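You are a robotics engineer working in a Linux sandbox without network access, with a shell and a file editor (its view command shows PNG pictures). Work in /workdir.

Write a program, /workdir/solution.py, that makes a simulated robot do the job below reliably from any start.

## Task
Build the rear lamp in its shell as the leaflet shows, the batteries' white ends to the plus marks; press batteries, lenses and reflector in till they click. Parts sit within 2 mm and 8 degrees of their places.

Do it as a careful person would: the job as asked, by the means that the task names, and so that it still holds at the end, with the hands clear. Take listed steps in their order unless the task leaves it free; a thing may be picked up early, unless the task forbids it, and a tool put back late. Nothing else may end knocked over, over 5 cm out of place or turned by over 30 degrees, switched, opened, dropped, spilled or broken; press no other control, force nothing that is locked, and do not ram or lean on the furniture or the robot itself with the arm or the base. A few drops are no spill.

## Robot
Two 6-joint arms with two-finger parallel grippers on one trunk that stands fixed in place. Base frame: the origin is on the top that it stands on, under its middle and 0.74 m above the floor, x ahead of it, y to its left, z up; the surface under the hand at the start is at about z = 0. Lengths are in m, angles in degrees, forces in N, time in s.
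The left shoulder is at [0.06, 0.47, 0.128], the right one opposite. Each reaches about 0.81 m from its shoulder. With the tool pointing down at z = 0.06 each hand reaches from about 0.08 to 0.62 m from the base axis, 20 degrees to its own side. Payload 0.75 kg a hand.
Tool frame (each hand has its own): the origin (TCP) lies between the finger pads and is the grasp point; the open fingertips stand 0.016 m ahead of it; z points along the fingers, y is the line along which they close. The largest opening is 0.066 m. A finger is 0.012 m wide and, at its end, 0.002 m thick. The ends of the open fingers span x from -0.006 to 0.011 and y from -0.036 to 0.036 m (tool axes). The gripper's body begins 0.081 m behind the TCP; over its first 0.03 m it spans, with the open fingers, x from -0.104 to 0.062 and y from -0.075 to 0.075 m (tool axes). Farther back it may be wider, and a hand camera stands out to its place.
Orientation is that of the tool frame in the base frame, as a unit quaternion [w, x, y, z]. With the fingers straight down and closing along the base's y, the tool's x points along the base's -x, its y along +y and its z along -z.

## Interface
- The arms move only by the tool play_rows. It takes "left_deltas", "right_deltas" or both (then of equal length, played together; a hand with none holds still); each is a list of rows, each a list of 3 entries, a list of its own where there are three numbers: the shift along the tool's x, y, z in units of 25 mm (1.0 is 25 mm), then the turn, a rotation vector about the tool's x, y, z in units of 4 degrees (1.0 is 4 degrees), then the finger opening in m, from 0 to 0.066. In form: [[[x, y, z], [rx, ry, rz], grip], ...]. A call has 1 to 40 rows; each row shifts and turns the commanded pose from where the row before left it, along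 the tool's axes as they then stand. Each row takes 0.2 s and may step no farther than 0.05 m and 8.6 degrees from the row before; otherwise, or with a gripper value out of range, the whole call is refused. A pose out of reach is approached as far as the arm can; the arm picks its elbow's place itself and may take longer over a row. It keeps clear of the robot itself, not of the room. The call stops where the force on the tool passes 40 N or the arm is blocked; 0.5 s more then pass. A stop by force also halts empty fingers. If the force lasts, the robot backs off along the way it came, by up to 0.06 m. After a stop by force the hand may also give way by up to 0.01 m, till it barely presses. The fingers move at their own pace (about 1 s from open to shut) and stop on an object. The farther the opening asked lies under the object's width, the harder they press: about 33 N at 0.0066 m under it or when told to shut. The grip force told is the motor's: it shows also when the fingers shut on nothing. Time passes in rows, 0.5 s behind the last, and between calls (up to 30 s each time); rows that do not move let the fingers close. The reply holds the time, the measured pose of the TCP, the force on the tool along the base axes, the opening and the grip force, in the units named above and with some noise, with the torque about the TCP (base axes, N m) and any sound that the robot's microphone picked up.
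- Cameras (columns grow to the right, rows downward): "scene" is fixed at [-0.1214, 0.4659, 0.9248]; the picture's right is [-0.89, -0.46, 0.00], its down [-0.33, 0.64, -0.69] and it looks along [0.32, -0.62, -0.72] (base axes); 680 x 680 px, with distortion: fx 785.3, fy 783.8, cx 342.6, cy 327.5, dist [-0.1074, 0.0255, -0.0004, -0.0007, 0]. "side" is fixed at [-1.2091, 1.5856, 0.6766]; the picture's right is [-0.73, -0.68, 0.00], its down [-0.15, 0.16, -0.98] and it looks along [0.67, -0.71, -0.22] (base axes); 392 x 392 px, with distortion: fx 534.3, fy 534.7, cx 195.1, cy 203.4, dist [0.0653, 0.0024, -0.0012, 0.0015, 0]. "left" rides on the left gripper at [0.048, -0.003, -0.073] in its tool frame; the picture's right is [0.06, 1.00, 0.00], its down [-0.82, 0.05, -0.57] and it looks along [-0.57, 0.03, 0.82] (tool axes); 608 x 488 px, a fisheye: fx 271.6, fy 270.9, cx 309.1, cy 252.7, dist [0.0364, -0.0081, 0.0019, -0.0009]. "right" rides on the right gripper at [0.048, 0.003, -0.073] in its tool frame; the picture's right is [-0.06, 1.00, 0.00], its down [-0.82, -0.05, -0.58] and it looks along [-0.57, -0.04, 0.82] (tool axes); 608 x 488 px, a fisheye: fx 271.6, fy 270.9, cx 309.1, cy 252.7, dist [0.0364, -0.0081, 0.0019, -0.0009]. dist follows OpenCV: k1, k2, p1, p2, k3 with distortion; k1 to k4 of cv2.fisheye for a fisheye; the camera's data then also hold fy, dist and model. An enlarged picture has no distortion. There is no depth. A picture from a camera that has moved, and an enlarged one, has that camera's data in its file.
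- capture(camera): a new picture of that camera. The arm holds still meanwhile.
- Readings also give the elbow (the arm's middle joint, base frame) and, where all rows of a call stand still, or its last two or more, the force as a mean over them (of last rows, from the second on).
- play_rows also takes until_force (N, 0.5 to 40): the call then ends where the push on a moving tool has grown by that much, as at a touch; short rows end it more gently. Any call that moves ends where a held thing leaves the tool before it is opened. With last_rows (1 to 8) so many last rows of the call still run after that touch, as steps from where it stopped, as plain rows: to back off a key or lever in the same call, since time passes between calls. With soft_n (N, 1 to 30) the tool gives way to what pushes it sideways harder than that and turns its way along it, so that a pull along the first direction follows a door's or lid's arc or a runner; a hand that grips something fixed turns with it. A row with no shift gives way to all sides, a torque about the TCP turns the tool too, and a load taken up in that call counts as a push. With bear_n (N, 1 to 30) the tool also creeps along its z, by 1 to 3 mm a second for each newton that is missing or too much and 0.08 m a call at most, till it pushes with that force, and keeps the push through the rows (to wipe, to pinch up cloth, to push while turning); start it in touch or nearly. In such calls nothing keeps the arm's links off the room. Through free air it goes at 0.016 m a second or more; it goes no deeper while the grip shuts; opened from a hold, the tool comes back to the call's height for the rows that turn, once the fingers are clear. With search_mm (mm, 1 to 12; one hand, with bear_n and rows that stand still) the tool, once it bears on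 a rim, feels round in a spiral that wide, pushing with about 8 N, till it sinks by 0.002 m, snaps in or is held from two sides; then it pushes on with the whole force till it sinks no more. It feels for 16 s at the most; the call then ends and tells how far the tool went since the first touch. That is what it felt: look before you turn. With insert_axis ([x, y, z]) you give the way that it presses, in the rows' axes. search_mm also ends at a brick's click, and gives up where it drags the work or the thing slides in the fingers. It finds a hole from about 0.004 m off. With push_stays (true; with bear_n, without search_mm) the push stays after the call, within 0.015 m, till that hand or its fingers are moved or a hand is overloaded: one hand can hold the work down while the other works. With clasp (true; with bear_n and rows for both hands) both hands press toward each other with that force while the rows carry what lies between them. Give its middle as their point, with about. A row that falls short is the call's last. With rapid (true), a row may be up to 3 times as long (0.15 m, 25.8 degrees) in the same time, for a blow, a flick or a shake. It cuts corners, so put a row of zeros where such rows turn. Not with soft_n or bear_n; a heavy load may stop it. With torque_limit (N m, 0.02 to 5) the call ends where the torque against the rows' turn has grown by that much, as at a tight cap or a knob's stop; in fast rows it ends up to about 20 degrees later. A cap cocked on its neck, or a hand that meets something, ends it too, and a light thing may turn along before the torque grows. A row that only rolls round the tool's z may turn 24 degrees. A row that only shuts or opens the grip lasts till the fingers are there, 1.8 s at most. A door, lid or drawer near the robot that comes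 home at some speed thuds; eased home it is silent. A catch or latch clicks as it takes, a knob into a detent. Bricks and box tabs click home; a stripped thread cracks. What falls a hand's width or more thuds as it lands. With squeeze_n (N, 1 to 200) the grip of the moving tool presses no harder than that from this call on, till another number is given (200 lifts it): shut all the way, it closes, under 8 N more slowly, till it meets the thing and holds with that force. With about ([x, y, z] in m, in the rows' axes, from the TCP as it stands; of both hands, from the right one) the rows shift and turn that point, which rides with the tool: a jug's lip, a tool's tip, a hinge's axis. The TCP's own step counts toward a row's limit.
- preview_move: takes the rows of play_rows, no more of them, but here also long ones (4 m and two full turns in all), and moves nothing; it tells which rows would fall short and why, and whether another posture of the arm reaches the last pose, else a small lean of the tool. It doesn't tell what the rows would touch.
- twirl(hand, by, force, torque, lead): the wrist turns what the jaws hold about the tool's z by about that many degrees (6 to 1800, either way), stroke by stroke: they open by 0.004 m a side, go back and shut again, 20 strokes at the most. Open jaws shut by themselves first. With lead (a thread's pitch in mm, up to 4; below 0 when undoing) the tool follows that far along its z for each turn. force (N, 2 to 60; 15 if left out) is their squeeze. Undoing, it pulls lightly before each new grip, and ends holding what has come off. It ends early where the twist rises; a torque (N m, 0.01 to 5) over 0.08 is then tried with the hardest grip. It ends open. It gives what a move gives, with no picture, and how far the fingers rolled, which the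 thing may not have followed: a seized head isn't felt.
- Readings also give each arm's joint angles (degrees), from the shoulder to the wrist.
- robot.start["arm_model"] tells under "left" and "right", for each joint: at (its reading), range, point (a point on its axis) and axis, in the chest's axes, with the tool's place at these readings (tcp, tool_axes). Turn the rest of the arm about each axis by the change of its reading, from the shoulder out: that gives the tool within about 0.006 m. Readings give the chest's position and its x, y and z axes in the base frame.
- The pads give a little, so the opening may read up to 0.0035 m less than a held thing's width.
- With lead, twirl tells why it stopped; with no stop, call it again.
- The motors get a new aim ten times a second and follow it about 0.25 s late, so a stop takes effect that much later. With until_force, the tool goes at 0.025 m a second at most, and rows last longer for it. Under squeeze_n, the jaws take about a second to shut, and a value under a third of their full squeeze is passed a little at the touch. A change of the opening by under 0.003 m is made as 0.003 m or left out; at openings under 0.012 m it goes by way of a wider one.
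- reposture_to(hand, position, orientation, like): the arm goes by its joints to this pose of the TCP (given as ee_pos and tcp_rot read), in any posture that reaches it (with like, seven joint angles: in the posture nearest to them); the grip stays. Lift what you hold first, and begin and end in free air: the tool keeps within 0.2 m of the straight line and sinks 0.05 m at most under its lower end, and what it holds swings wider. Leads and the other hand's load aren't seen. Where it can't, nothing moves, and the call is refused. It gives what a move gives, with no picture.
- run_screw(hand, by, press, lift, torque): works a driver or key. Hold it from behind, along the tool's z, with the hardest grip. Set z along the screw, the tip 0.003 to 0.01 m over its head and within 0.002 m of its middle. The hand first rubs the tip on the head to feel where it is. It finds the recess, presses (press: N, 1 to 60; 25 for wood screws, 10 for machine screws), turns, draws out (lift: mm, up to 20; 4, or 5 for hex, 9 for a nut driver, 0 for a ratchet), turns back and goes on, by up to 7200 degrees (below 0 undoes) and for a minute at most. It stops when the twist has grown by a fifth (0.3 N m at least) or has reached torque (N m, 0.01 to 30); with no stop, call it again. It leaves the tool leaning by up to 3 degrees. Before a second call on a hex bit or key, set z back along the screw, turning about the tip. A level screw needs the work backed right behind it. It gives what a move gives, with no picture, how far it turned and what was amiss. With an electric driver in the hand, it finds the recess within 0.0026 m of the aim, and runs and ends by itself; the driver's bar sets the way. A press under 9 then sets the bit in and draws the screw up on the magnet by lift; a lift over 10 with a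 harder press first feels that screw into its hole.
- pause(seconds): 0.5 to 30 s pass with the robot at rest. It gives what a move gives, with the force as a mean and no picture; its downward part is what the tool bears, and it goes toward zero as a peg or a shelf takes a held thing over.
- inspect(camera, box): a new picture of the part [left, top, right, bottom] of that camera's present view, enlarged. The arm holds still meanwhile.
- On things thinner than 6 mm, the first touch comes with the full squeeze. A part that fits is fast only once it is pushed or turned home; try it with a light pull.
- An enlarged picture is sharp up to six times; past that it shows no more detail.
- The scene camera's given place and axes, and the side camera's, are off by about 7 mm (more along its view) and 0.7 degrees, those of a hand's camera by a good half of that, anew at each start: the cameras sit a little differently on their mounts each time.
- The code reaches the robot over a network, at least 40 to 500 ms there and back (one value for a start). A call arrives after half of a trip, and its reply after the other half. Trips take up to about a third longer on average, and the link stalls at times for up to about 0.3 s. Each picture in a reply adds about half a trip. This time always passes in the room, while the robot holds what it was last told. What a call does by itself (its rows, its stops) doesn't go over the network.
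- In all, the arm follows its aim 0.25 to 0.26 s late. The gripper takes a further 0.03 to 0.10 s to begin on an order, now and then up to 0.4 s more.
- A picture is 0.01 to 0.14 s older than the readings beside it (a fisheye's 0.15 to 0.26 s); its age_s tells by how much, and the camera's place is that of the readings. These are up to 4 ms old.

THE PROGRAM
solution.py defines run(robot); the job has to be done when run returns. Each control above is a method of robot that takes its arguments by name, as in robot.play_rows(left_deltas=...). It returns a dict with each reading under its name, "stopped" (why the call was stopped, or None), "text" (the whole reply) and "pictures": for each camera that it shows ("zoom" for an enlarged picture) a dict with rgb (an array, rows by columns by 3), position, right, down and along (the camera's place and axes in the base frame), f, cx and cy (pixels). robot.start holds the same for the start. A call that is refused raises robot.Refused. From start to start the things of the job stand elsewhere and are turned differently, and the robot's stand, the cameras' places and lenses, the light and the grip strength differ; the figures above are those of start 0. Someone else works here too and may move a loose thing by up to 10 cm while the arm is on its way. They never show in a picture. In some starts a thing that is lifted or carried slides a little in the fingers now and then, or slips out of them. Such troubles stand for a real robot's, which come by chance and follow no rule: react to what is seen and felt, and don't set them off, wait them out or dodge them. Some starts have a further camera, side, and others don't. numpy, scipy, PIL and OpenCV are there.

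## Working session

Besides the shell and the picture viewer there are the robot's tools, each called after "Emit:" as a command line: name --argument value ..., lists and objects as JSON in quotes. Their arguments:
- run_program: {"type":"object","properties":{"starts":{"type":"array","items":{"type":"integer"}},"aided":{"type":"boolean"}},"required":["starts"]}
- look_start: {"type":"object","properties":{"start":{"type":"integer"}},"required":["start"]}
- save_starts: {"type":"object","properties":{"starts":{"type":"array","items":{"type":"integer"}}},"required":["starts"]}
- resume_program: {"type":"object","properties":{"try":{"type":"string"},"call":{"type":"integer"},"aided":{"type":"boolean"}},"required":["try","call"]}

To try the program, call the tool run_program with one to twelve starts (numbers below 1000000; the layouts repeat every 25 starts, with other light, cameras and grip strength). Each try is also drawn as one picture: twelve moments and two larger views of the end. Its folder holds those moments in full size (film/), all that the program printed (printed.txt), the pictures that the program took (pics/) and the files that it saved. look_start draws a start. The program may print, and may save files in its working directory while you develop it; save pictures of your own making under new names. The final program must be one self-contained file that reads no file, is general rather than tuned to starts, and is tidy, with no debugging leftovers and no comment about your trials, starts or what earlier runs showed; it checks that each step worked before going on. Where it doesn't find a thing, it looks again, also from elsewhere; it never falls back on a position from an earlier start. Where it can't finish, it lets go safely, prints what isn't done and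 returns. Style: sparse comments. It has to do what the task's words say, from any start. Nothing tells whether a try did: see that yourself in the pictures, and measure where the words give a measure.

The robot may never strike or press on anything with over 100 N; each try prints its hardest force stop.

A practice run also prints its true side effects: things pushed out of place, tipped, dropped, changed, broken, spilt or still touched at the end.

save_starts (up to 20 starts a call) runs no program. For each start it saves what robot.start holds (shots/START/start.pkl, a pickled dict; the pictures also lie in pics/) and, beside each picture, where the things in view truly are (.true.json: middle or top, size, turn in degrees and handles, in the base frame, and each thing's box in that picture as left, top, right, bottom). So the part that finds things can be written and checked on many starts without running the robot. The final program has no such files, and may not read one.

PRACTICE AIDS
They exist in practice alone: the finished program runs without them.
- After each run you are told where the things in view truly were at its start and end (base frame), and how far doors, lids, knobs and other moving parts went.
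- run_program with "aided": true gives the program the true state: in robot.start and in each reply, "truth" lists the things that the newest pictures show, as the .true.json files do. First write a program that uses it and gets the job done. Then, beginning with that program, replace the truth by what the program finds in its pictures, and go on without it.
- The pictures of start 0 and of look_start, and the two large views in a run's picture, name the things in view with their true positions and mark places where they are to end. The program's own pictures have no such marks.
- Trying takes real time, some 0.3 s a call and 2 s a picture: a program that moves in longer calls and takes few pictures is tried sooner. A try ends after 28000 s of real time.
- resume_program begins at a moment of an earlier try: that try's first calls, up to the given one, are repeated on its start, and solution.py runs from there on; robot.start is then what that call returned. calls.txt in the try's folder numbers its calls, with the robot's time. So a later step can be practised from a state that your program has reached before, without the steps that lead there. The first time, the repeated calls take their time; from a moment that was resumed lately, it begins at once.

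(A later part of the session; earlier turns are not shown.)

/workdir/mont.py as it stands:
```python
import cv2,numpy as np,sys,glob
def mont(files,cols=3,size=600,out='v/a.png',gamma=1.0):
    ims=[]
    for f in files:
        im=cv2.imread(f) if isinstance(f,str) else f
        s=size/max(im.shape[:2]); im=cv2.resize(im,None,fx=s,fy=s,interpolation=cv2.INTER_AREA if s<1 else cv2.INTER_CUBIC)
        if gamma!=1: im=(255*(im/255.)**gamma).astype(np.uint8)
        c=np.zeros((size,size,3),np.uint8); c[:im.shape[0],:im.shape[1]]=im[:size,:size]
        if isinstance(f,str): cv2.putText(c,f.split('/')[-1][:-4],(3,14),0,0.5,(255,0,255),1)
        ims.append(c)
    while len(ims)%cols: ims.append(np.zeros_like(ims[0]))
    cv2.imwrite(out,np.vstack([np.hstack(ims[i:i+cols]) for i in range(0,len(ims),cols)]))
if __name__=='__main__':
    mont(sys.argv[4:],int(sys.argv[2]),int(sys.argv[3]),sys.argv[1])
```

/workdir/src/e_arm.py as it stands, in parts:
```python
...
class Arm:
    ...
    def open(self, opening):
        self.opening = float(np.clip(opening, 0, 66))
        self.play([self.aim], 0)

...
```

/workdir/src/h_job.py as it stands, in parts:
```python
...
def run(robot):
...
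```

View /workdir/v/inner.png

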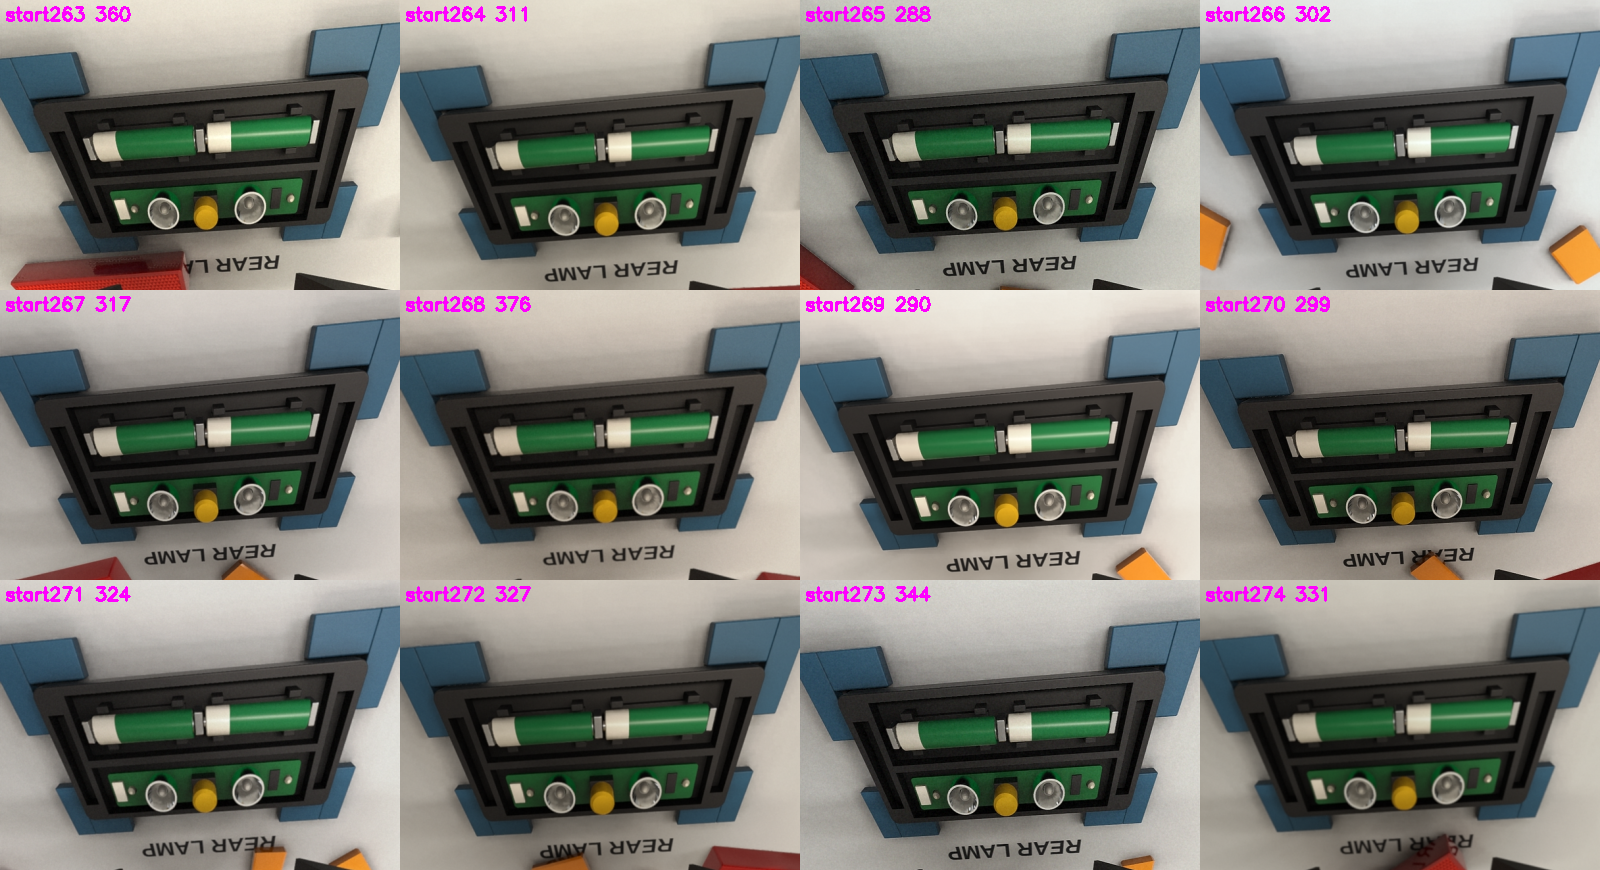

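Emit:
run_program --starts '[275,276,277,278,279,305,281,282,283,309,285,286]'

```text
start 275: the program ran to its end; ended at 989 s after 561 calls; force stops 0; side effects: none; picture: runs/086_start275/film.png
truly, at the start (base frame, m): circuit board middle [0.253, -0.012, 0.013], turned -26.0 degrees; mirror cup middle [0.438, -0.322, 0.009], turned 26.0 degrees; mirror cup middle [0.179, -0.326, 0.005], turned 88.0 degrees; lamp button middle [0.076, -0.182, 0.006], turned -29.0 degrees; battery middle [0.219, -0.313, 0.009], turned -84.0 degrees; side lens middle [0.474, -0.04, 0.006], turned 0.0 degrees; battery middle [0.353, -0.329, 0.009], turned -89.0 degrees; side lens middle [0.298, -0.357, 0.007], turned -84.0 degrees; lamp lens middle [0.385, -0.08, 0.015], turned -17.0 degrees; reflector middle [0.146, -0.24, 0.011], turned -67.0 degrees; new jockey wheel middle [0.238, 0.355, 0.015], turned -90.0 degrees; cage plate middle [0.44, 0.222, 0.014], turned -90.0 degrees; new jockey wheel middle [0.238, 0.27, 0.015], turned -90.0 degrees; leaflet middle [0.629, 0.25, 0.133], turned -90.0 degrees; thumb nut middle [0.277, 0.188, 0.013], turned -90.0 degrees; lamp shell middle [0.33, -0.21, 0.012], turned -90.0 degrees
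truly, at the end (base frame, m): circuit board middle [0.345, -0.209, 0.018], turned -90.0 degrees; mirror cup middle [0.345, -0.232, 0.019], turned -124.0 degrees; mirror cup middle [0.344, -0.188, 0.019], turned -45.0 degrees; lamp button middle [0.345, -0.21, 0.027], turned -179.0 degrees; battery middle [0.317, -0.185, 0.016], turned -90.0 degrees; side lens middle [0.331, -0.271, 0.018], turned -90.0 degrees; battery middle [0.317, -0.234, 0.016], turned -90.0 degrees; side lens middle [0.33, -0.148, 0.018], turned 90.0 degrees; lamp lens middle [0.344, -0.209, 0.018], turned -90.0 degrees; reflector middle [0.317, -0.209, 0.018], turned 90.0 degrees; lamp shell middle [0.331, -0.209, 0.012], turned -90.0 degrees; new jockey wheel middle [0.238, 0.355, 0.015], turned -90.0 degrees; cage plate middle [0.44, 0.222, 0.014], turned -90.0 degrees; new jockey wheel middle [0.238, 0.27, 0.015], turned -90.0 degrees; leaflet middle [0.629, 0.25, 0.133], turned -90.0 degrees; leaflet middle [0.619, -0.235, 0.133], turned -94.0 degrees
The rear lamp is built.

start 276: the program ran to its end; ended at 863 s after 483 calls; force stops 0; side effects: none; picture: runs/086_start276/film.png
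truly, at the start (base frame, m): circuit board middle [0.19, -0.066, 0.01], turned -119.0 degrees; mirror cup middle [0.458, -0.4, 0.009], turned 3.0 degrees; mirror cup middle [0.389, -0.328, 0.009], turned 46.0 degrees; lamp button middle [0.367, -0.384, 0.01], turned 140.0 degrees; battery middle [0.334, -0.344, 0.009], turned -82.0 degrees; side lens middle [0.36, 0.001, 0.006], turned 90.0 degrees; battery middle [0.249, -0.269, 0.009], turned -81.0 degrees; side lens middle [0.264, -0.064, 0.007], turned 0.0 degrees; lamp lens middle [0.19, -0.161, 0.015], turned -168.0 degrees; reflector middle [0.301, -0.459, 0.013], turned 100.0 degrees; new jockey wheel middle [0.238, 0.355, 0.015], turned -90.0 degrees; lamp shell middle [0.33, -0.21, 0.012], turned -90.0 degrees; cage plate middle [0.44, 0.222, 0.014], turned -90.0 degrees; new jockey wheel middle [0.238, 0.27, 0.015], turned -90.0 degrees; leaflet middle [0.629, 0.25, 0.133], turned -90.0 degrees; leaflet middle [0.614, -0.245, 0.133], turned -95.0 degrees
truly, at the end (base frame, m): circuit board middle [0.344, -0.209, 0.018], turned -90.0 degrees; mirror cup middle [0.344, -0.231, 0.019], turned 143.0 degrees; mirror cup middle [0.345, -0.187, 0.019], turned -180.0 degrees; lamp button middle [0.345, -0.209, 0.027], turned -117.0 degrees; battery middle [0.317, -0.185, 0.016], turned -90.0 degrees; side lens middle [0.331, -0.148, 0.018], turned 90.0 degrees; battery middle [0.317, -0.234, 0.016], turned -89.0 degrees; side lens middle [0.331, -0.271, 0.018], turned -90.0 degrees; lamp lens middle [0.344, -0.209, 0.018], turned -90.0 degrees; reflector middle [0.317, -0.209, 0.018], turned 90.0 degrees; lamp shell middle [0.331, -0.209, 0.012], turned -90.0 degrees; new jockey wheel middle [0.238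, 0.355, 0.015], turned -90.0 degrees; leaflet middle [0.614, -0.245, 0.133], turned -95.0 degrees; cage plate middle [0.44, 0.222, 0.014], turned -90.0 degrees; new jockey wheel middle [0.238, 0.27, 0.015], turned -90.0 degrees; leaflet middle [0.629, 0.25, 0.133], turned -90.0 degrees
The rear lamp is built.

start 277: the program ran to its end; ended at 1191 s after 569 calls; force stops 0; side effects: none; picture: runs/086_start277/film.png
truly, at the start (base frame, m): circuit board middle [0.082, -0.211, 0.006], turned 137.0 degrees; mirror cup middle [0.443, -0.344, 0.009], turned -110.0 degrees; mirror cup middle [0.282, -0.39, 0.009], turned 85.0 degrees; lamp button middle [0.26, -0.137, 0.01], turned -77.0 degrees; battery middle [0.218, -0.355, 0.014], turned -90.0 degrees; side lens middle [0.254, -0.024, 0.007], turned -104.0 degrees; battery middle [0.373, -0.367, 0.009], turned -92.0 degrees; side lens middle [0.418, -0.227, 0.007], turned 38.0 degrees; lamp lens middle [0.128, -0.045, 0.011], turned 144.0 degrees; reflector middle [0.413, -0.091, 0.015], turned 117.0 degrees; new jockey wheel middle [0.238, 0.355, 0.015], turned -90.0 degrees; lamp shell middle [0.33, -0.21, 0.012], turned -90.0 degrees; cage plate middle [0.44, 0.222, 0.014], turned -90.0 degrees; new jockey wheel middle [0.238, 0.27, 0.015], turned -90.0 degrees; leaflet middle [0.629, 0.25, 0.133], turned -90.0 degrees; leaflet middle [0.603, -0.259, 0.133], turned -97.0 degrees
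truly, at the end (base frame, m): lamp button middle [0.344, -0.21, 0.027], turned 131.0 degrees; side lens middle [0.33, -0.148, 0.018], turned 90.0 degrees; side lens middle [0.33, -0.271, 0.018], turned -90.0 degrees; lamp lens middle [0.344, -0.21, 0.018], turned -90.0 degrees; reflector middle [0.316, -0.21, 0.018], turned -90.0 degrees; lamp shell middle [0.33, -0.21, 0.012], turned -90.0 degrees; new jockey wheel middle [0.238, 0.355, 0.015], turned -90.0 degrees; leaflet middle [0.603, -0.259, 0.133], turned -97.0 degrees; cage plate middle [0.44, 0.222, 0.014], turned -90.0 degrees; new jockey wheel middle [0.238, 0.27, 0.015], turned -90.0 degrees; leaflet middle [0.629, 0.25, 0.133], turned -90.0 degrees; thumb nut middle [0.277, 0.188, 0.013], turned -90.0 degrees; sixteen-tooth cog middle [0.168, 0.71, 0.021], turned -90.0 degrees; thumb nut middle [0.222, 0.188, 0.013], turned -90.0 degrees
The rear lamp is built.

start 278: the program ran to its end; ended at 864 s after 535 calls; force stops 0; side effects: none; picture: runs/086_start278/film.png
truly, at the start (base frame, m): circuit board middle [0.217, -0.177, 0.01], turned 11.0 degrees; mirror cup middle [0.272, -0.503, 0.005], turned -94.0 degrees; mirror cup middle [0.14, -0.242, 0.005], turned 170.0 degrees; lamp button middle [0.176, -0.027, 0.006], turned 91.0 degrees; battery middle [0.218, -0.355, 0.014], turned -90.0 degrees; side lens middle [0.096, -0.131, 0.003], turned -174.0 degrees; battery middle [0.257, -0.247, 0.009], turned -119.0 degrees; side lens middle [0.245, -0.119, 0.007], turned -3.0 degrees; lamp lens middle [0.431, 0.021, 0.016], turned -139.0 degrees; reflector middle [0.38, -0.41, 0.015], turned -63.0 degrees; new jockey wheel middle [0.238, 0.355, 0.015], turned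 -90.0 degrees; lamp shell middle [0.33, -0.21, 0.012], turned -90.0 degrees; cage plate middle [0.44, 0.222, 0.014], turned -90.0 degrees; new jockey wheel middle [0.238, 0.27, 0.015], turned -90.0 degrees; leaflet middle [0.629, 0.25, 0.133], turned -90.0 degrees; leaflet middle [0.605, -0.225, 0.133], turned -87.0 degrees
truly, at the end (base frame, m): circuit board middle [0.344, -0.209, 0.018], turned -90.0 degrees; mirror cup middle [0.344, -0.187, 0.019], turned 26.0 degrees; mirror cup middle [0.345, -0.231, 0.019], turned -158.0 degrees; lamp button middle [0.345, -0.209, 0.027], turned 141.0 degrees; battery middle [0.317, -0.185, 0.016], turned -90.0 degrees; side lens middle [0.33, -0.148, 0.018], turned 90.0 degrees; battery middle [0.317, -0.234, 0.017], turned -90.0 degrees; side lens middle [0.33, -0.271, 0.018], turned -90.0 degrees; lamp lens middle [0.344, -0.21, 0.018], turned 90.0 degrees; reflector middle [0.317, -0.21, 0.018], turned 90.0 degrees; lamp shell middle [0.33, -0.21, 0.012], turned -90.0 degrees; new jockey wheel middle [0.238, 0.355, 0.015], turned -90.0 degrees; leaflet middle [0.605, -0.225, 0.133], turned -87.0 degrees; cage plate middle [0.44, 0.222, 0.014], turned -90.0 degrees; new jockey wheel middle [0.238, 0.27, 0.015], turned -90.0 degrees; leaflet middle [0.629, 0.25, 0.133], turned -90.0 degrees
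The rear lamp is built.

start 279: the program ran to its end; ended at 3110 s after 1269 calls; force stops 0; side effects: none; picture: runs/086_start279/film.png
truly, at the start (base frame, m): circuit board middle [0.232, -0.092, 0.018], turned 78.0 degrees; mirror cup middle [0.128, -0.049, 0.005], turned -144.0 degrees; mirror cup middle [0.136, -0.097, 0.005], turned 41.0 degrees; lamp button middle [0.414, -0.373, 0.01], turned -170.0 degrees; battery middle [0.22, -0.287, 0.009], turned -99.0 degrees; side lens middle [0.428, -0.178, 0.007], turned -60.0 degrees; battery middle [0.262, -0.355, 0.014], turned -90.0 degrees; side lens middle [0.419, -0.319, 0.007], turned 28.0 degrees; lamp lens middle [0.393, -0.033, 0.015], turned 40.0 degrees; reflector middle [0.345, -0.376, 0.015], turned 58.0 degrees; lamp shell middle [0.33, -0.21, 0.012], turned -90.0 degrees; new jockey wheel middle [0.238, 0.355, 0.015], turned -90.0 degrees; cage plate middle [0.44, 0.222, 0.014], turned -90.0 degrees; new jockey wheel middle [0.238, 0.27, 0.015], turned -90.0 degrees; leaflet middle [0.629, 0.25, 0.133], turned -90.0 degrees; leaflet middle [0.607, -0.235, 0.133], turned -86.0 degrees
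truly, at the end (base frame, m): circuit board middle [0.344, -0.211, 0.018], turned -90.0 degrees; mirror cup middle [0.344, -0.233, 0.019], turned 63.0 degrees; mirror cup middle [0.351, -0.181, 0.021], turned 92.0 degrees; lamp button middle [0.344, -0.211, 0.027], turned 30.0 degrees; battery middle [0.317, -0.235, 0.016], turned -90.0 degrees; side lens middle [0.428, -0.178, 0.007], turned -60.0 degrees; battery middle [0.317, -0.186, 0.016], turned -89.0 degrees; side lens middle [0.419, -0.319, 0.007], turned 28.0 degrees; lamp lens middle [0.393, -0.032, 0.015], turned 41.0 degrees; reflector middle [0.345, -0.376, 0.015], turned 58.0 degrees; lamp shell middle [0.331, -0.21, 0.012], turned -90.0 degrees; new jockey wheel middle [0.238, 0.355, 0.015], turned -90.0 degrees; leaflet middle [0.607, -0.235, 0.133], turned -86.0 degrees; cage plate middle [0.44, 0.222, 0.014], turned -90.0 degrees; new jockey wheel middle [0.238, 0.27, 0.015], turned -90.0 degrees; leaflet middle [0.629, 0.25, 0.133], turned -90.0 degrees
Trying again: the lamp lens does not go in.
Trying again: the mirror cup has gone.
Trying again: the mirror cup has gone.
Trying again: something is in the way of the fingers.
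Trying again: the mirror cup has gone.
Trying again: the mirror cup has gone.
Trying again: the mirror cup has gone.
Trying again: the fingers missed the mirror cup.
Trying again: the mirror cup has gone.
Trying again: the mirror cup has gone.
Stopped: the mirror cup cannot be fitted. Not fitted: mirror cup, button, lamp lens, reflector, side lens, side lens.

start 305: the program ran to its end; ended at 940 s after 567 calls; force stops 0; side effects: none; picture: runs/086_start305/film.png
truly, at the start (base frame, m): circuit board middle [0.229, -0.167, 0.01], turned -24.0 degrees; mirror cup middle [0.135, -0.376, 0.005], turned 42.0 degrees; mirror cup middle [0.355, -0.359, 0.009], turned 85.0 degrees; lamp button middle [0.425, -0.157, 0.01], turned 107.0 degrees; battery middle [0.239, -0.281, 0.009], turned -68.0 degrees; side lens middle [0.094, -0.117, 0.003], turned 32.0 degrees; battery middle [0.279, -0.346, 0.009], turned -88.0 degrees; side lens middle [0.4, -0.33, 0.007], turned 157.0 degrees; lamp lens middle [0.373, -0.044, 0.015], turned -53.0 degrees; reflector middle [0.394, -0.442, 0.014], turned 56.0 degrees; new jockey wheel middle [0.238, 0.355, 0.015], turned -90.0 degrees; lamp shell middle [0.33, -0.21, 0.012], turned -90.0 degrees; cage plate middle [0.44, 0.222, 0.014], turned -90.0 degrees; new jockey wheel middle [0.238, 0.27, 0.015], turned -90.0 degrees; leaflet middle [0.629, 0.25, 0.133], turned -90.0 degrees; thumb nut middle [0.277, 0.188, 0.013], turned -90.0 degrees
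truly, at the end (base frame, m): circuit board middle [0.344, -0.209, 0.018], turned -90.0 degrees; mirror cup middle [0.344, -0.231, 0.019], turned -92.0 degrees; mirror cup middle [0.344, -0.187, 0.019], turned -155.0 degrees; lamp button middle [0.344, -0.209, 0.027], turned -73.0 degrees; battery middle [0.316, -0.234, 0.017], turned -90.0 degrees; side lens middle [0.33, -0.148, 0.018], turned 90.0 degrees; battery middle [0.316, -0.185, 0.016], turned -90.0 degrees; side lens middle [0.33, -0.271, 0.018], turned -90.0 degrees; lamp lens middle [0.344, -0.209, 0.018], turned -90.0 degrees; reflector middle [0.316, -0.209, 0.018], turned 90.0 degrees; lamp shell middle [0.33, -0.209, 0.012], turned -90.0 degrees; new jockey wheel middle [0.238, 0.355, 0.015], turned -90.0 degrees; leaflet middle [0.61, -0.261, 0.133], turned -91.0 degrees; cage plate middle [0.44, 0.222, 0.014], turned -90.0 degrees; new jockey wheel middle [0.238, 0.27, 0.015], turned -90.0 degrees; leaflet middle [0.629, 0.25, 0.133], turned -90.0 degrees
The rear lamp is built.

start 281: the program ran to its end; ended at 906 s after 568 calls; force stops 0; side effects: none; picture: runs/086_start281/film.png
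truly, at the start (base frame, m): circuit board middle [0.205, -0.034, 0.01], turned 38.0 degrees; mirror cup middle [0.391, -0.229, 0.009], turned -144.0 degrees; mirror cup middle [0.122, -0.089, 0.005], turned 42.0 degrees; lamp button middle [0.245, -0.325, 0.01], turned -89.0 degrees; battery middle [0.219, -0.364, 0.014], turned -90.0 degrees; side lens middle [0.259, -0.256, 0.007], turned 61.0 degrees; battery middle [0.315, -0.363, 0.009], turned -113.0 degrees; side lens middle [0.261, -0.187, 0.007], turned 42.0 degrees; lamp lens middle [0.419, -0.131, 0.015], turned -95.0 degrees; reflector middle [0.051, -0.275, 0.011], turned 97.0 degrees; new jockey wheel middle [0.238, 0.355, 0.015], turned -90.0 degrees; cage plate middle [0.44, 0.222, 0.014], turned -90.0 degrees; new jockey wheel middle [0.238, 0.27, 0.015], turned -90.0 degrees; lamp shell middle [0.33, -0.21, 0.012], turned -90.0 degrees; leaflet middle [0.629, 0.25, 0.133], turned -90.0 degrees; thumb nut middle [0.277, 0.188, 0.013], turned -90.0 degrees
truly, at the end (base frame, m): circuit board middle [0.344, -0.209, 0.018], turned -90.0 degrees; mirror cup middle [0.344, -0.231, 0.019], turned 112.0 degrees; lamp button middle [0.344, -0.209, 0.027], turned -164.0 degrees; battery middle [0.317, -0.185, 0.016], turned -90.0 degrees; side lens middle [0.331, -0.148, 0.018], turned 90.0 degrees; battery middle [0.317, -0.234, 0.016], turned -90.0 degrees; side lens middle [0.331, -0.271, 0.018], turned -90.0 degrees; lamp lens middle [0.344, -0.209, 0.018], turned -90.0 degrees; reflector middle [0.317, -0.209, 0.018], turned -90.0 degrees; lamp shell middle [0.331, -0.209, 0.012], turned -90.0 degrees; new jockey wheel middle [0.238, 0.355, 0.015], turned -90.0 degrees; leaflet middle [0.586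, -0.268, 0.133], turned -89.0 degrees; cage plate middle [0.44, 0.222, 0.014], turned -90.0 degrees; new jockey wheel middle [0.238, 0.27, 0.015], turned -90.0 degrees; leaflet middle [0.629, 0.25, 0.133], turned -90.0 degrees; thumb nut middle [0.277, 0.188, 0.013], turned -90.0 degrees
The rear lamp is built.

start 282: the program ran to its end; ended at 773 s after 475 calls; force stops 0; side effects: none; picture: runs/086_start282/film.png
truly, at the start (base frame, m): circuit board middle [0.387, -0.064, 0.01], turned -7.0 degrees; mirror cup middle [0.38, -0.106, 0.009], turned 36.0 degrees; mirror cup middle [0.348, -0.389, 0.009], turned 172.0 degrees; lamp button middle [0.399, -0.14, 0.01], turned 58.0 degrees; battery middle [0.218, -0.355, 0.014], turned -90.0 degrees; side lens middle [0.369, -0.332, 0.007], turned 118.0 degrees; battery middle [0.25, -0.243, 0.009], turned -55.0 degrees; side lens middle [0.202, -0.157, 0.007], turned -151.0 degrees; lamp lens middle [0.078, -0.189, 0.011], turned 107.0 degrees; reflector middle [0.44, -0.24, 0.015], turned 52.0 degrees; scrap tray middle [0.295, 0.082, 0.011], turned -90.0 degrees; thumb nut middle [0.277, 0.188, 0.013], turned -90.0 degrees; lamp shell middle [0.33, -0.21, 0.012], turned -90.0 degrees; worn jockey wheel middle [0.47, 0.053, 0.003], turned -90.0 degrees; thumb nut middle [0.222, 0.188, 0.013], turned -90.0 degrees; worn jockey wheel middle [0.47, 0.115, 0.003], turned -90.0 degrees
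truly, at the end (base frame, m): circuit board middle [0.344, -0.209, 0.018], turned -90.0 degrees; mirror cup middle [0.344, -0.232, 0.019], turned 126.0 degrees; mirror cup middle [0.344, -0.188, 0.019], turned 122.0 degrees; lamp button middle [0.344, -0.209, 0.027], turned -165.0 degrees; battery middle [0.317, -0.185, 0.016], turned -90.0 degrees; side lens middle [0.33, -0.271, 0.018], turned -90.0 degrees; battery middle [0.317, -0.234, 0.017], turned -90.0 degrees; side lens middle [0.33, -0.148, 0.018], turned 90.0 degrees; lamp lens middle [0.344, -0.209, 0.018], turned 90.0 degrees; reflector middle [0.317, -0.209, 0.018], turned 90.0 degrees; new jockey wheel middle [0.238, 0.355, 0.015], turned -90.0 degrees; lamp shell middle [0.33, -0.209, 0.012], turned -90.0 degrees; new jockey wheel middle [0.238, 0.27, 0.015], turned -90.0 degrees; thumb nut middle [0.277, 0.188, 0.013], turned -90.0 degrees; thumb nut middle [0.222, 0.188, 0.013], turned -90.0 degrees; cage plate middle [0.44, 0.222, 0.014], turned -90.0 degrees
The rear lamp is built.

start 283: the program ran to its end; ended at 977 s after 584 calls; force stops 0; side effects: none; picture: runs/086_start283/film.png
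truly, at the start (base frame, m): circuit board middle [0.106, -0.172, 0.006], turned 168.0 degrees; mirror cup middle [0.229, -0.358, 0.009], turned 55.0 degrees; mirror cup middle [0.396, 0.071, 0.005], turned -45.0 degrees; lamp button middle [0.255, -0.097, 0.01], turned 28.0 degrees; battery middle [0.237, -0.293, 0.009], turned -89.0 degrees; side lens middle [0.25, -0.216, 0.007], turned 19.0 degrees; battery middle [0.278, -0.367, 0.009], turned -90.0 degrees; side lens middle [0.131, -0.05, 0.003], turned -120.0 degrees; lamp lens middle [0.425, -0.38, 0.015], turned 81.0 degrees; reflector middle [0.108, -0.312, 0.011], turned 114.0 degrees; lamp shell middle [0.33, -0.21, 0.012], turned -90.0 degrees; new jockey wheel middle [0.238, 0.355, 0.015], turned -90.0 degrees; cage plate middle [0.44, 0.222, 0.014], turned -90.0 degrees; new jockey wheel middle [0.238, 0.27, 0.015], turned -90.0 degrees; leaflet middle [0.629, 0.25, 0.133], turned -90.0 degrees; thumb nut middle [0.277, 0.188, 0.013], turned -90.0 degrees
truly, at the end (base frame, m): mirror cup middle [0.345, -0.231, 0.019], turned -14.0 degrees; lamp button middle [0.344, -0.209, 0.027], turned 164.0 degrees; side lens middle [0.33, -0.271, 0.018], turned -90.0 degrees; side lens middle [0.33, -0.148, 0.018], turned 90.0 degrees; lamp lens middle [0.344, -0.21, 0.018], turned 90.0 degrees; reflector middle [0.317, -0.21, 0.018], turned -90.0 degrees; lamp shell middle [0.33, -0.21, 0.012], turned -90.0 degrees; new jockey wheel middle [0.238, 0.355, 0.015], turned -90.0 degrees; leaflet middle [0.613, -0.219, 0.133], turned -87.0 degrees; cage plate middle [0.44, 0.222, 0.014], turned -90.0 degrees; new jockey wheel middle [0.238, 0.27, 0.015], turned -90.0 degrees; leaflet middle [0.629, 0.25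, 0.133], turned -90.0 degrees; thumb nut middle [0.277, 0.188, 0.013], turned -90.0 degrees; sixteen-tooth cog middle [0.168, 0.71, 0.021], turned -90.0 degrees; thumb nut middle [0.222, 0.188, 0.013], turned -90.0 degrees; worn jockey wheel middle [0.47, 0.115, 0.003], turned -90.0 degrees
The rear lamp is built.

start 309: the program ran to its end; ended at 1254 s after 639 calls; force stops 0; side effects: none; picture: runs/086_start309/film.png
truly, at the start (base frame, m): circuit board middle [0.328, -0.042, 0.016], turned 18.0 degrees; mirror cup middle [0.232, -0.223, 0.009], turned 35.0 degrees; mirror cup middle [0.139, -0.028, 0.005], turned 45.0 degrees; lamp button middle [0.158, -0.191, 0.006], turned 143.0 degrees; battery middle [0.238, -0.288, 0.009], turned -71.0 degrees; side lens middle [0.403, -0.125, 0.007], turned -151.0 degrees; battery middle [0.277, -0.369, 0.009], turned -82.0 degrees; side lens middle [0.123, -0.112, 0.003], turned -107.0 degrees; lamp lens middle [0.086, -0.235, 0.011], turned 81.0 degrees; reflector middle [0.41, -0.462, 0.013], turned 85.0 degrees; new jockey wheel middle [0.238, 0.355, 0.015], turned -90.0 degrees; cage plate middle [0.44, 0.222, 0.014], turned -90.0 degrees; new jockey wheel middle [0.238, 0.27, 0.015], turned -90.0 degrees; leaflet middle [0.629, 0.25, 0.133], turned -90.0 degrees; thumb nut middle [0.277, 0.188, 0.013], turned -90.0 degrees; sixteen-tooth cog middle [0.168, 0.71, 0.021], turned -90.0 degrees
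truly, at the end (base frame, m): circuit board middle [0.344, -0.21, 0.018], turned -90.0 degrees; mirror cup middle [0.344, -0.231, 0.019], turned 6.0 degrees; mirror cup middle [0.344, -0.188, 0.019], turned 164.0 degrees; lamp button middle [0.344, -0.21, 0.027], turned 84.0 degrees; battery middle [0.317, -0.185, 0.017], turned -90.0 degrees; side lens middle [0.33, -0.271, 0.018], turned -90.0 degrees; battery middle [0.317, -0.234, 0.016], turned -90.0 degrees; side lens middle [0.33, -0.148, 0.018], turned 90.0 degrees; lamp lens middle [0.344, -0.21, 0.018], turned 90.0 degrees; reflector middle [0.317, -0.21, 0.018], turned 90.0 degrees; lamp shell middle [0.33, -0.21, 0.012], turned -90.0 degrees; new jockey wheel middle [0.238, 0.355, 0.015], turned -90.0 degrees; cage plate middle [0.44, 0.222, 0.014], turned -90.0 degrees; new jockey wheel middle [0.238, 0.27, 0.015], turned -90.0 degrees; leaflet middle [0.629, 0.25, 0.133], turned -90.0 degrees; leaflet middle [0.616, -0.218, 0.133], turned -92.0 degrees
The rear lamp is built.

start 285: the program ran to its end; ended at 887 s after 550 calls; force stops 0; side effects: none; picture: runs/086_start285/film.png
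truly, at the start (base frame, m): circuit board middle [0.12, -0.191, 0.006], turned 111.0 degrees; mirror cup middle [0.271, -0.29, 0.009], turned 74.0 degrees; mirror cup middle [0.395, 0.027, 0.005], turned -149.0 degrees; lamp button middle [0.083, -0.117, 0.006], turned -107.0 degrees; battery middle [0.235, -0.329, 0.009], turned -91.0 degrees; side lens middle [0.431, -0.218, 0.007], turned 21.0 degrees; battery middle [0.262, -0.355, 0.014], turned -90.0 degrees; side lens middle [0.429, -0.069, 0.007], turned -76.0 degrees; lamp lens middle [0.26, -0.208, 0.015], turned -77.0 degrees; reflector middle [0.371, -0.384, 0.015], turned -51.0 degrees; new jockey wheel middle [0.238, 0.355, 0.015], turned -90.0 degrees; cage plate middle [0.44, 0.222, 0.014], turned -90.0 degrees; new jockey wheel middle [0.238, 0.27, 0.015], turned -90.0 degrees; leaflet middle [0.629, 0.25, 0.133], turned -90.0 degrees; lamp shell middle [0.33, -0.21, 0.012], turned -90.0 degrees; thumb nut middle [0.277, 0.188, 0.013], turned -90.0 degrees
truly, at the end (base frame, m): circuit board middle [0.344, -0.21, 0.018], turned -90.0 degrees; mirror cup middle [0.344, -0.232, 0.019], turned -150.0 degrees; lamp button middle [0.343, -0.21, 0.027], turned 118.0 degrees; battery middle [0.316, -0.234, 0.016], turned -90.0 degrees; side lens middle [0.33, -0.271, 0.018], turned -90.0 degrees; battery middle [0.316, -0.185, 0.016], turned -90.0 degrees; side lens middle [0.33, -0.148, 0.018], turned 90.0 degrees; lamp lens middle [0.344, -0.21, 0.018], turned -90.0 degrees; reflector middle [0.316, -0.21, 0.018], turned -90.0 degrees; lamp shell middle [0.33, -0.21, 0.012], turned -90.0 degrees; new jockey wheel middle [0.238, 0.355, 0.015], turned -90.0 degrees; cage plate middle [0.44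, 0.222, 0.014], turned -90.0 degrees; new jockey wheel middle [0.238, 0.27, 0.015], turned -90.0 degrees; leaflet middle [0.598, -0.296, 0.133], turned -93.0 degrees; leaflet middle [0.629, 0.25, 0.133], turned -90.0 degrees; thumb nut middle [0.277, 0.188, 0.013], turned -90.0 degrees
The rear lamp is built.

start 286: the program ran to its end; ended at 1127 s after 580 calls; force stops 0; side effects: none; picture: runs/086_start286/film.png
truly, at the start (base frame, m): circuit board middle [0.101, -0.308, 0.006], turned 118.0 degrees; mirror cup middle [0.409, -0.039, 0.009], turned -9.0 degrees; mirror cup middle [0.314, -0.104, 0.009], turned 57.0 degrees; lamp button middle [0.242, -0.235, 0.01], turned 99.0 degrees; battery middle [0.314, -0.333, 0.009], turned -89.0 degrees; side lens middle [0.397, -0.276, 0.007], turned 21.0 degrees; battery middle [0.281, -0.367, 0.009], turned -100.0 degrees; side lens middle [0.37, -0.07, 0.007], turned 14.0 degrees; lamp lens middle [0.118, -0.086, 0.011], turned 152.0 degrees; reflector middle [0.334, -0.448, 0.014], turned -88.0 degrees; scrap tray middle [0.295, 0.082, 0.011], turned -90.0 degrees; thumb nut middle [0.277, 0.188, 0.013], turned -90.0 degrees; worn jockey wheel middle [0.47, 0.053, 0.003], turned -90.0 degrees; thumb nut middle [0.222, 0.188, 0.013], turned -90.0 degrees; lamp shell middle [0.33, -0.21, 0.012], turned -90.0 degrees; worn jockey wheel middle [0.47, 0.115, 0.003], turned -90.0 degrees
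truly, at the end (base frame, m): circuit board middle [0.344, -0.21, 0.018], turned -90.0 degrees; mirror cup middle [0.344, -0.232, 0.019], turned 170.0 degrees; mirror cup middle [0.344, -0.188, 0.019], turned -151.0 degrees; lamp button middle [0.344, -0.21, 0.027], turned -154.0 degrees; battery middle [0.317, -0.185, 0.016], turned -90.0 degrees; side lens middle [0.33, -0.271, 0.018], turned -90.0 degrees; battery middle [0.317, -0.234, 0.017], turned -90.0 degrees; side lens middle [0.33, -0.148, 0.018], turned 90.0 degrees; lamp lens middle [0.344, -0.21, 0.018], turned -90.0 degrees; reflector middle [0.317, -0.21, 0.018], turned -90.0 degrees; new jockey wheel middle [0.238, 0.355, 0.015], turned -90.0 degrees; lamp shell middle [0.33, -0.21, 0.012], turned -90.0 degrees; new jockey wheel middle [0.238, 0.27, 0.015], turned -90.0 degrees; thumb nut middle [0.277, 0.188, 0.013], turned -90.0 degrees; thumb nut middle [0.222, 0.188, 0.013], turned -90.0 degrees; cage plate middle [0.44, 0.222, 0.014], turned -90.0 degrees
The rear lamp is built.
```

```bash
cd /workdir && cp solution.py /tmp/cur.py; python3 inner.py runs/086_start*; ls runs/086_start279 ; grep -n "inspect" runs/086_start279/calls.txt | awk '{printf "%s ", $1}' | sed 's/[0-9]*://g' | cut -c1-900; echo; ls runs/086_start279/pics | wc -l; cat inner.py
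```

```text
calls.txt
film
film.png
pics
printed.txt
solution.py
2 4 6 8 10 12 14 16 18 20 22 24 26 28 30 32 34 36 38 41 49 51 52 57 58 78 85 87 90 99 101 102 107 108 115 122 124 125 127 130 135 138 139 143 144 153 159 161 162 164 167 173 175 176 179 180 188 194 196 197 199 202 208 210 211 215 216 225 232 235 241 243 244 247 248 256 263 265 266 268 269 271 272 274 277 289 291 292 295 296 315 316 320 321 343 344 349 350 368 369 372 373 394 395 400 401 422 423 427 428 456 477 479 480 482 483 485 486 488 489 491 493 495 497 499 501 503 505 507 509 511 513 515 517 519 522 524 527 529 531 533 535 538 540 542 544 546 548 550 552 554 557 559 561 563 565 568 570 572 575 578 580 582 585 590 592 594 596 598 600 602 604 606 609 611 614 616 619 621 623 625 627 630 632 634 636 638 640 642 644 646 648 650 653 658 661 663 665 667 669 671 673 675 677 679 681 683 685 687 689 691 693 696 698 701 703 705 707 709 712 714 716 718 720 722 724 726 728 731 733 735 737 740 74

936
import sys,glob,cv2,numpy as np,os,re
ims=[]
for d in sys.argv[1:]:
    fs=sorted(glob.glob(d+'/pics/*_zoom.png'),key=lambda f:int(os.path.basename(f).split('_')[0]))
    s=''.join({'inspect':'i','play_rows':'p'}.get(l.split()[3],'x') for l in open(d+'/calls.txt'))
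    m=list(re.finditer('(?=pipiipiipii)',s))
    f=fs[s[:m[-1].start()].count('i')] if m else d+'/film.png'
    im=cv2.resize(cv2.imread(f),(400,400),interpolation=cv2.INTER_AREA)[40:330].copy(); cv2.putText(im,d.split('/')[1][4:]+' '+f.split('/')[-1][:3],(5,20),0,0.6,(255,0,255),2); ims.append(im)
while len(ims)%4: ims.append(np.zeros_like(ims[0]))
cv2.imwrite('v/inner.png',np.vstack([np.hstack(ims[i:i+4]) for i in range(0,len(ims),4)]))
```

View /workdir/v/inner.png

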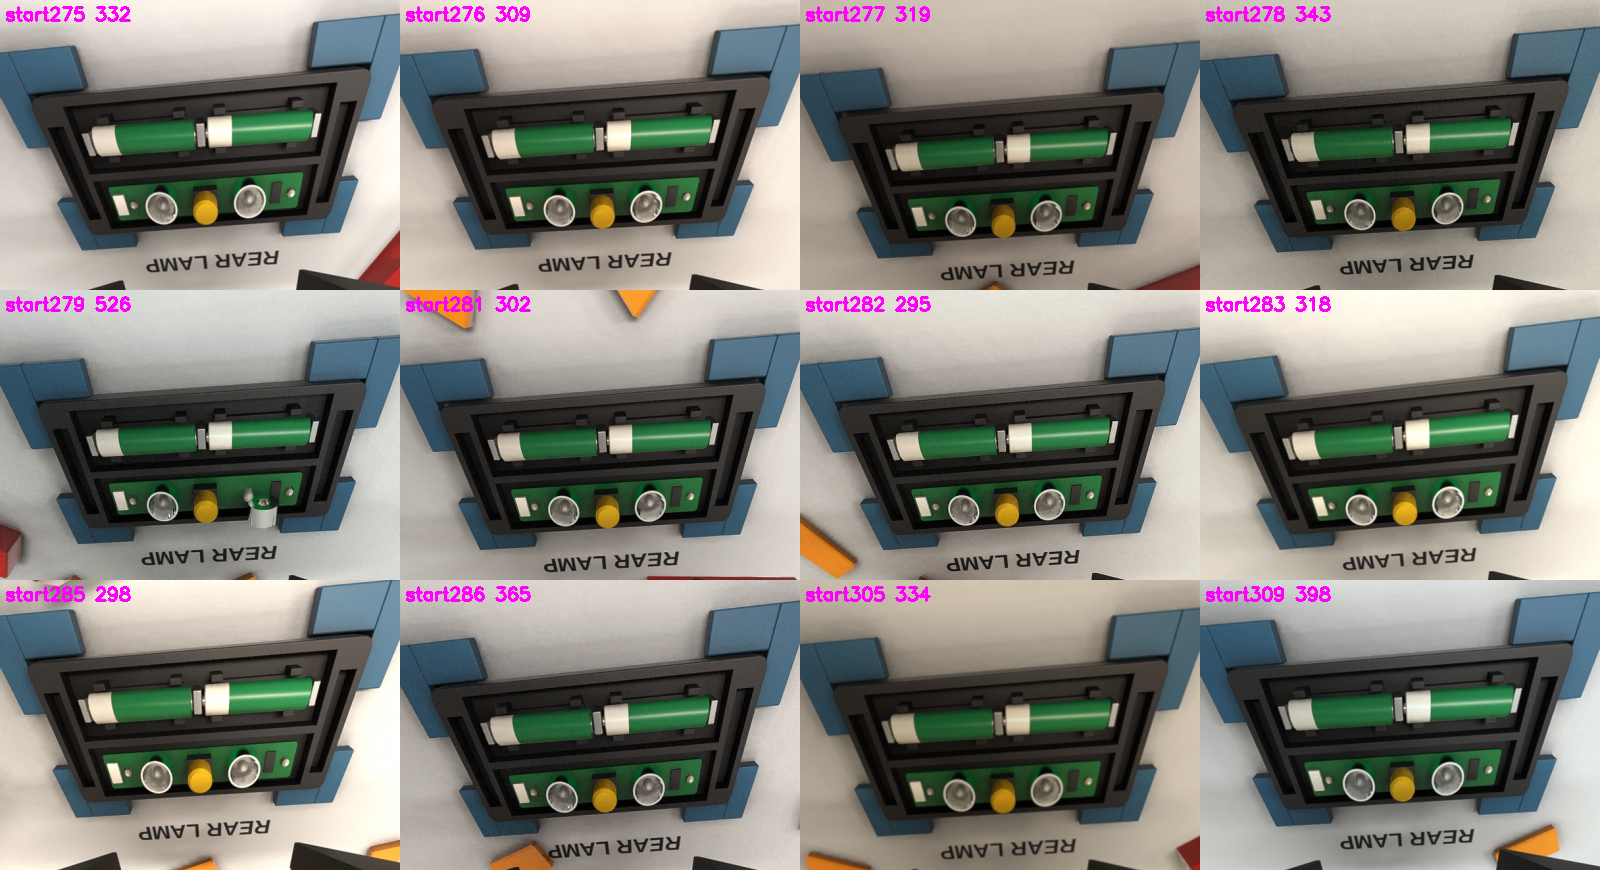

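```bash
cd /workdir && P=runs/086_start279/pics; python3 mont.py v/a.png 5 340 $(for n in 263 266 269 272 289 291 292 295 296 315 316 320 343 344 368 369 394 422 427 456; do echo $P/${n}_zoom.png; done); ls $P | sed -n 1,8p
```

```text
000_left.json
000_left.png
000_right.json
000_right.png
000_scene.json
000_scene.png
000_side.json
000_side.png[ WARN:0@0.009] global loadsave.cpp:275 findDecoder imread_('runs/086_start279/pics/263_zoom.png'): can't open/read file: check file path/integrity
Traceback (most recent call last):
  File "/workdir/mont.py", line 14, in <module>
    mont(sys.argv[4:],int(sys.argv[2]),int(sys.argv[3]),sys.argv[1])
    ~~~~^^^^^^^^^^^^^^^^^^^^^^^^^^^^^^^^^^^^^^^^^^^^^^^^^^^^^^^^^^^^
  File "/workdir/mont.py", line 6, in mont
    s=size/max(im.shape[:2]); im=cv2.resize(im,None,fx=s,fy=s,interpolation=cv2.INTER_AREA if s<1 else cv2.INTER_CUBIC)
               ^^^^^^^^
AttributeError: 'NoneType' object has no attribute 'shape'
```

View /workdir/v/a.png

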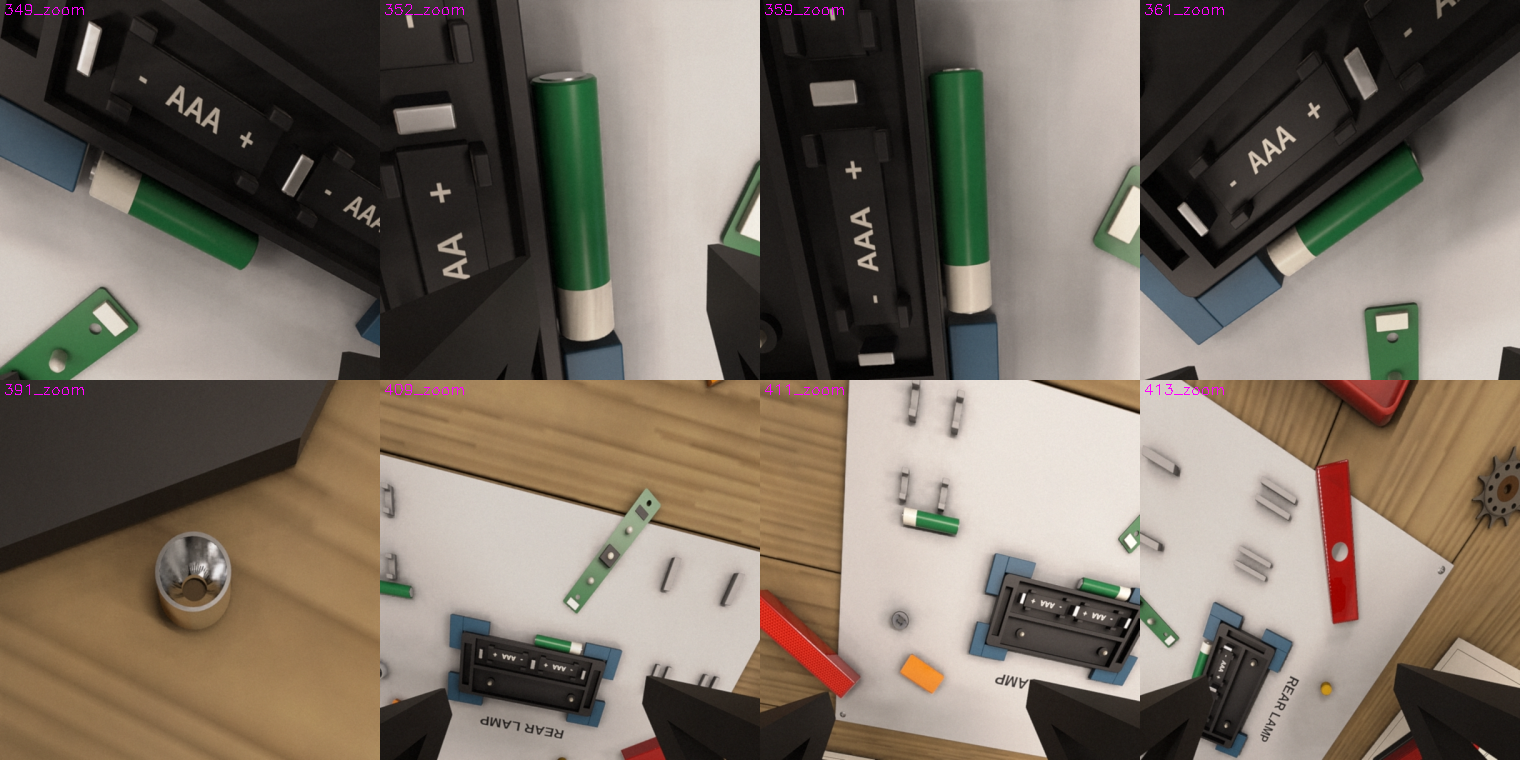

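```bash
cd /workdir && cat > pic.py <<'E'
import sys,glob,os,subprocess
d,cols,size=sys.argv[1:4]
fs=sorted(glob.glob(d+'/pics/*_zoom.png'),key=lambda f:int(os.path.basename(f).split('_')[0]))
calls=[int(l.split()[0]) for l in open(d+'/calls.txt') if l.split()[3]=='inspect']
m=dict(zip(calls,fs))
sel=[m[int(c)] for c in sys.argv[4:]]
print([(c,os.path.basename(f)[:-9]) for c,f in zip(sys.argv[4:],sel)])
subprocess.run(['python3','mont.py','v/a.png',cols,size]+sel)
E
python3 pic.py runs/086_start279 5 340 263 266 269 272 289 291 292 295 296 315 316 320 343 344 368 369 394 422 427 456
```

```text
[('263', '302'), ('266', '305'), ('269', '308'), ('272', '311'), ('289', '329'), ('291', '331'), ('292', '332'), ('295', '335'), ('296', '336'), ('315', '356'), ('316', '357'), ('320', '362'), ('343', '386'), ('344', '387'), ('368', '412'), ('369', '413'), ('394', '440'), ('422', '469'), ('427', '474'), ('456', '505')]
```

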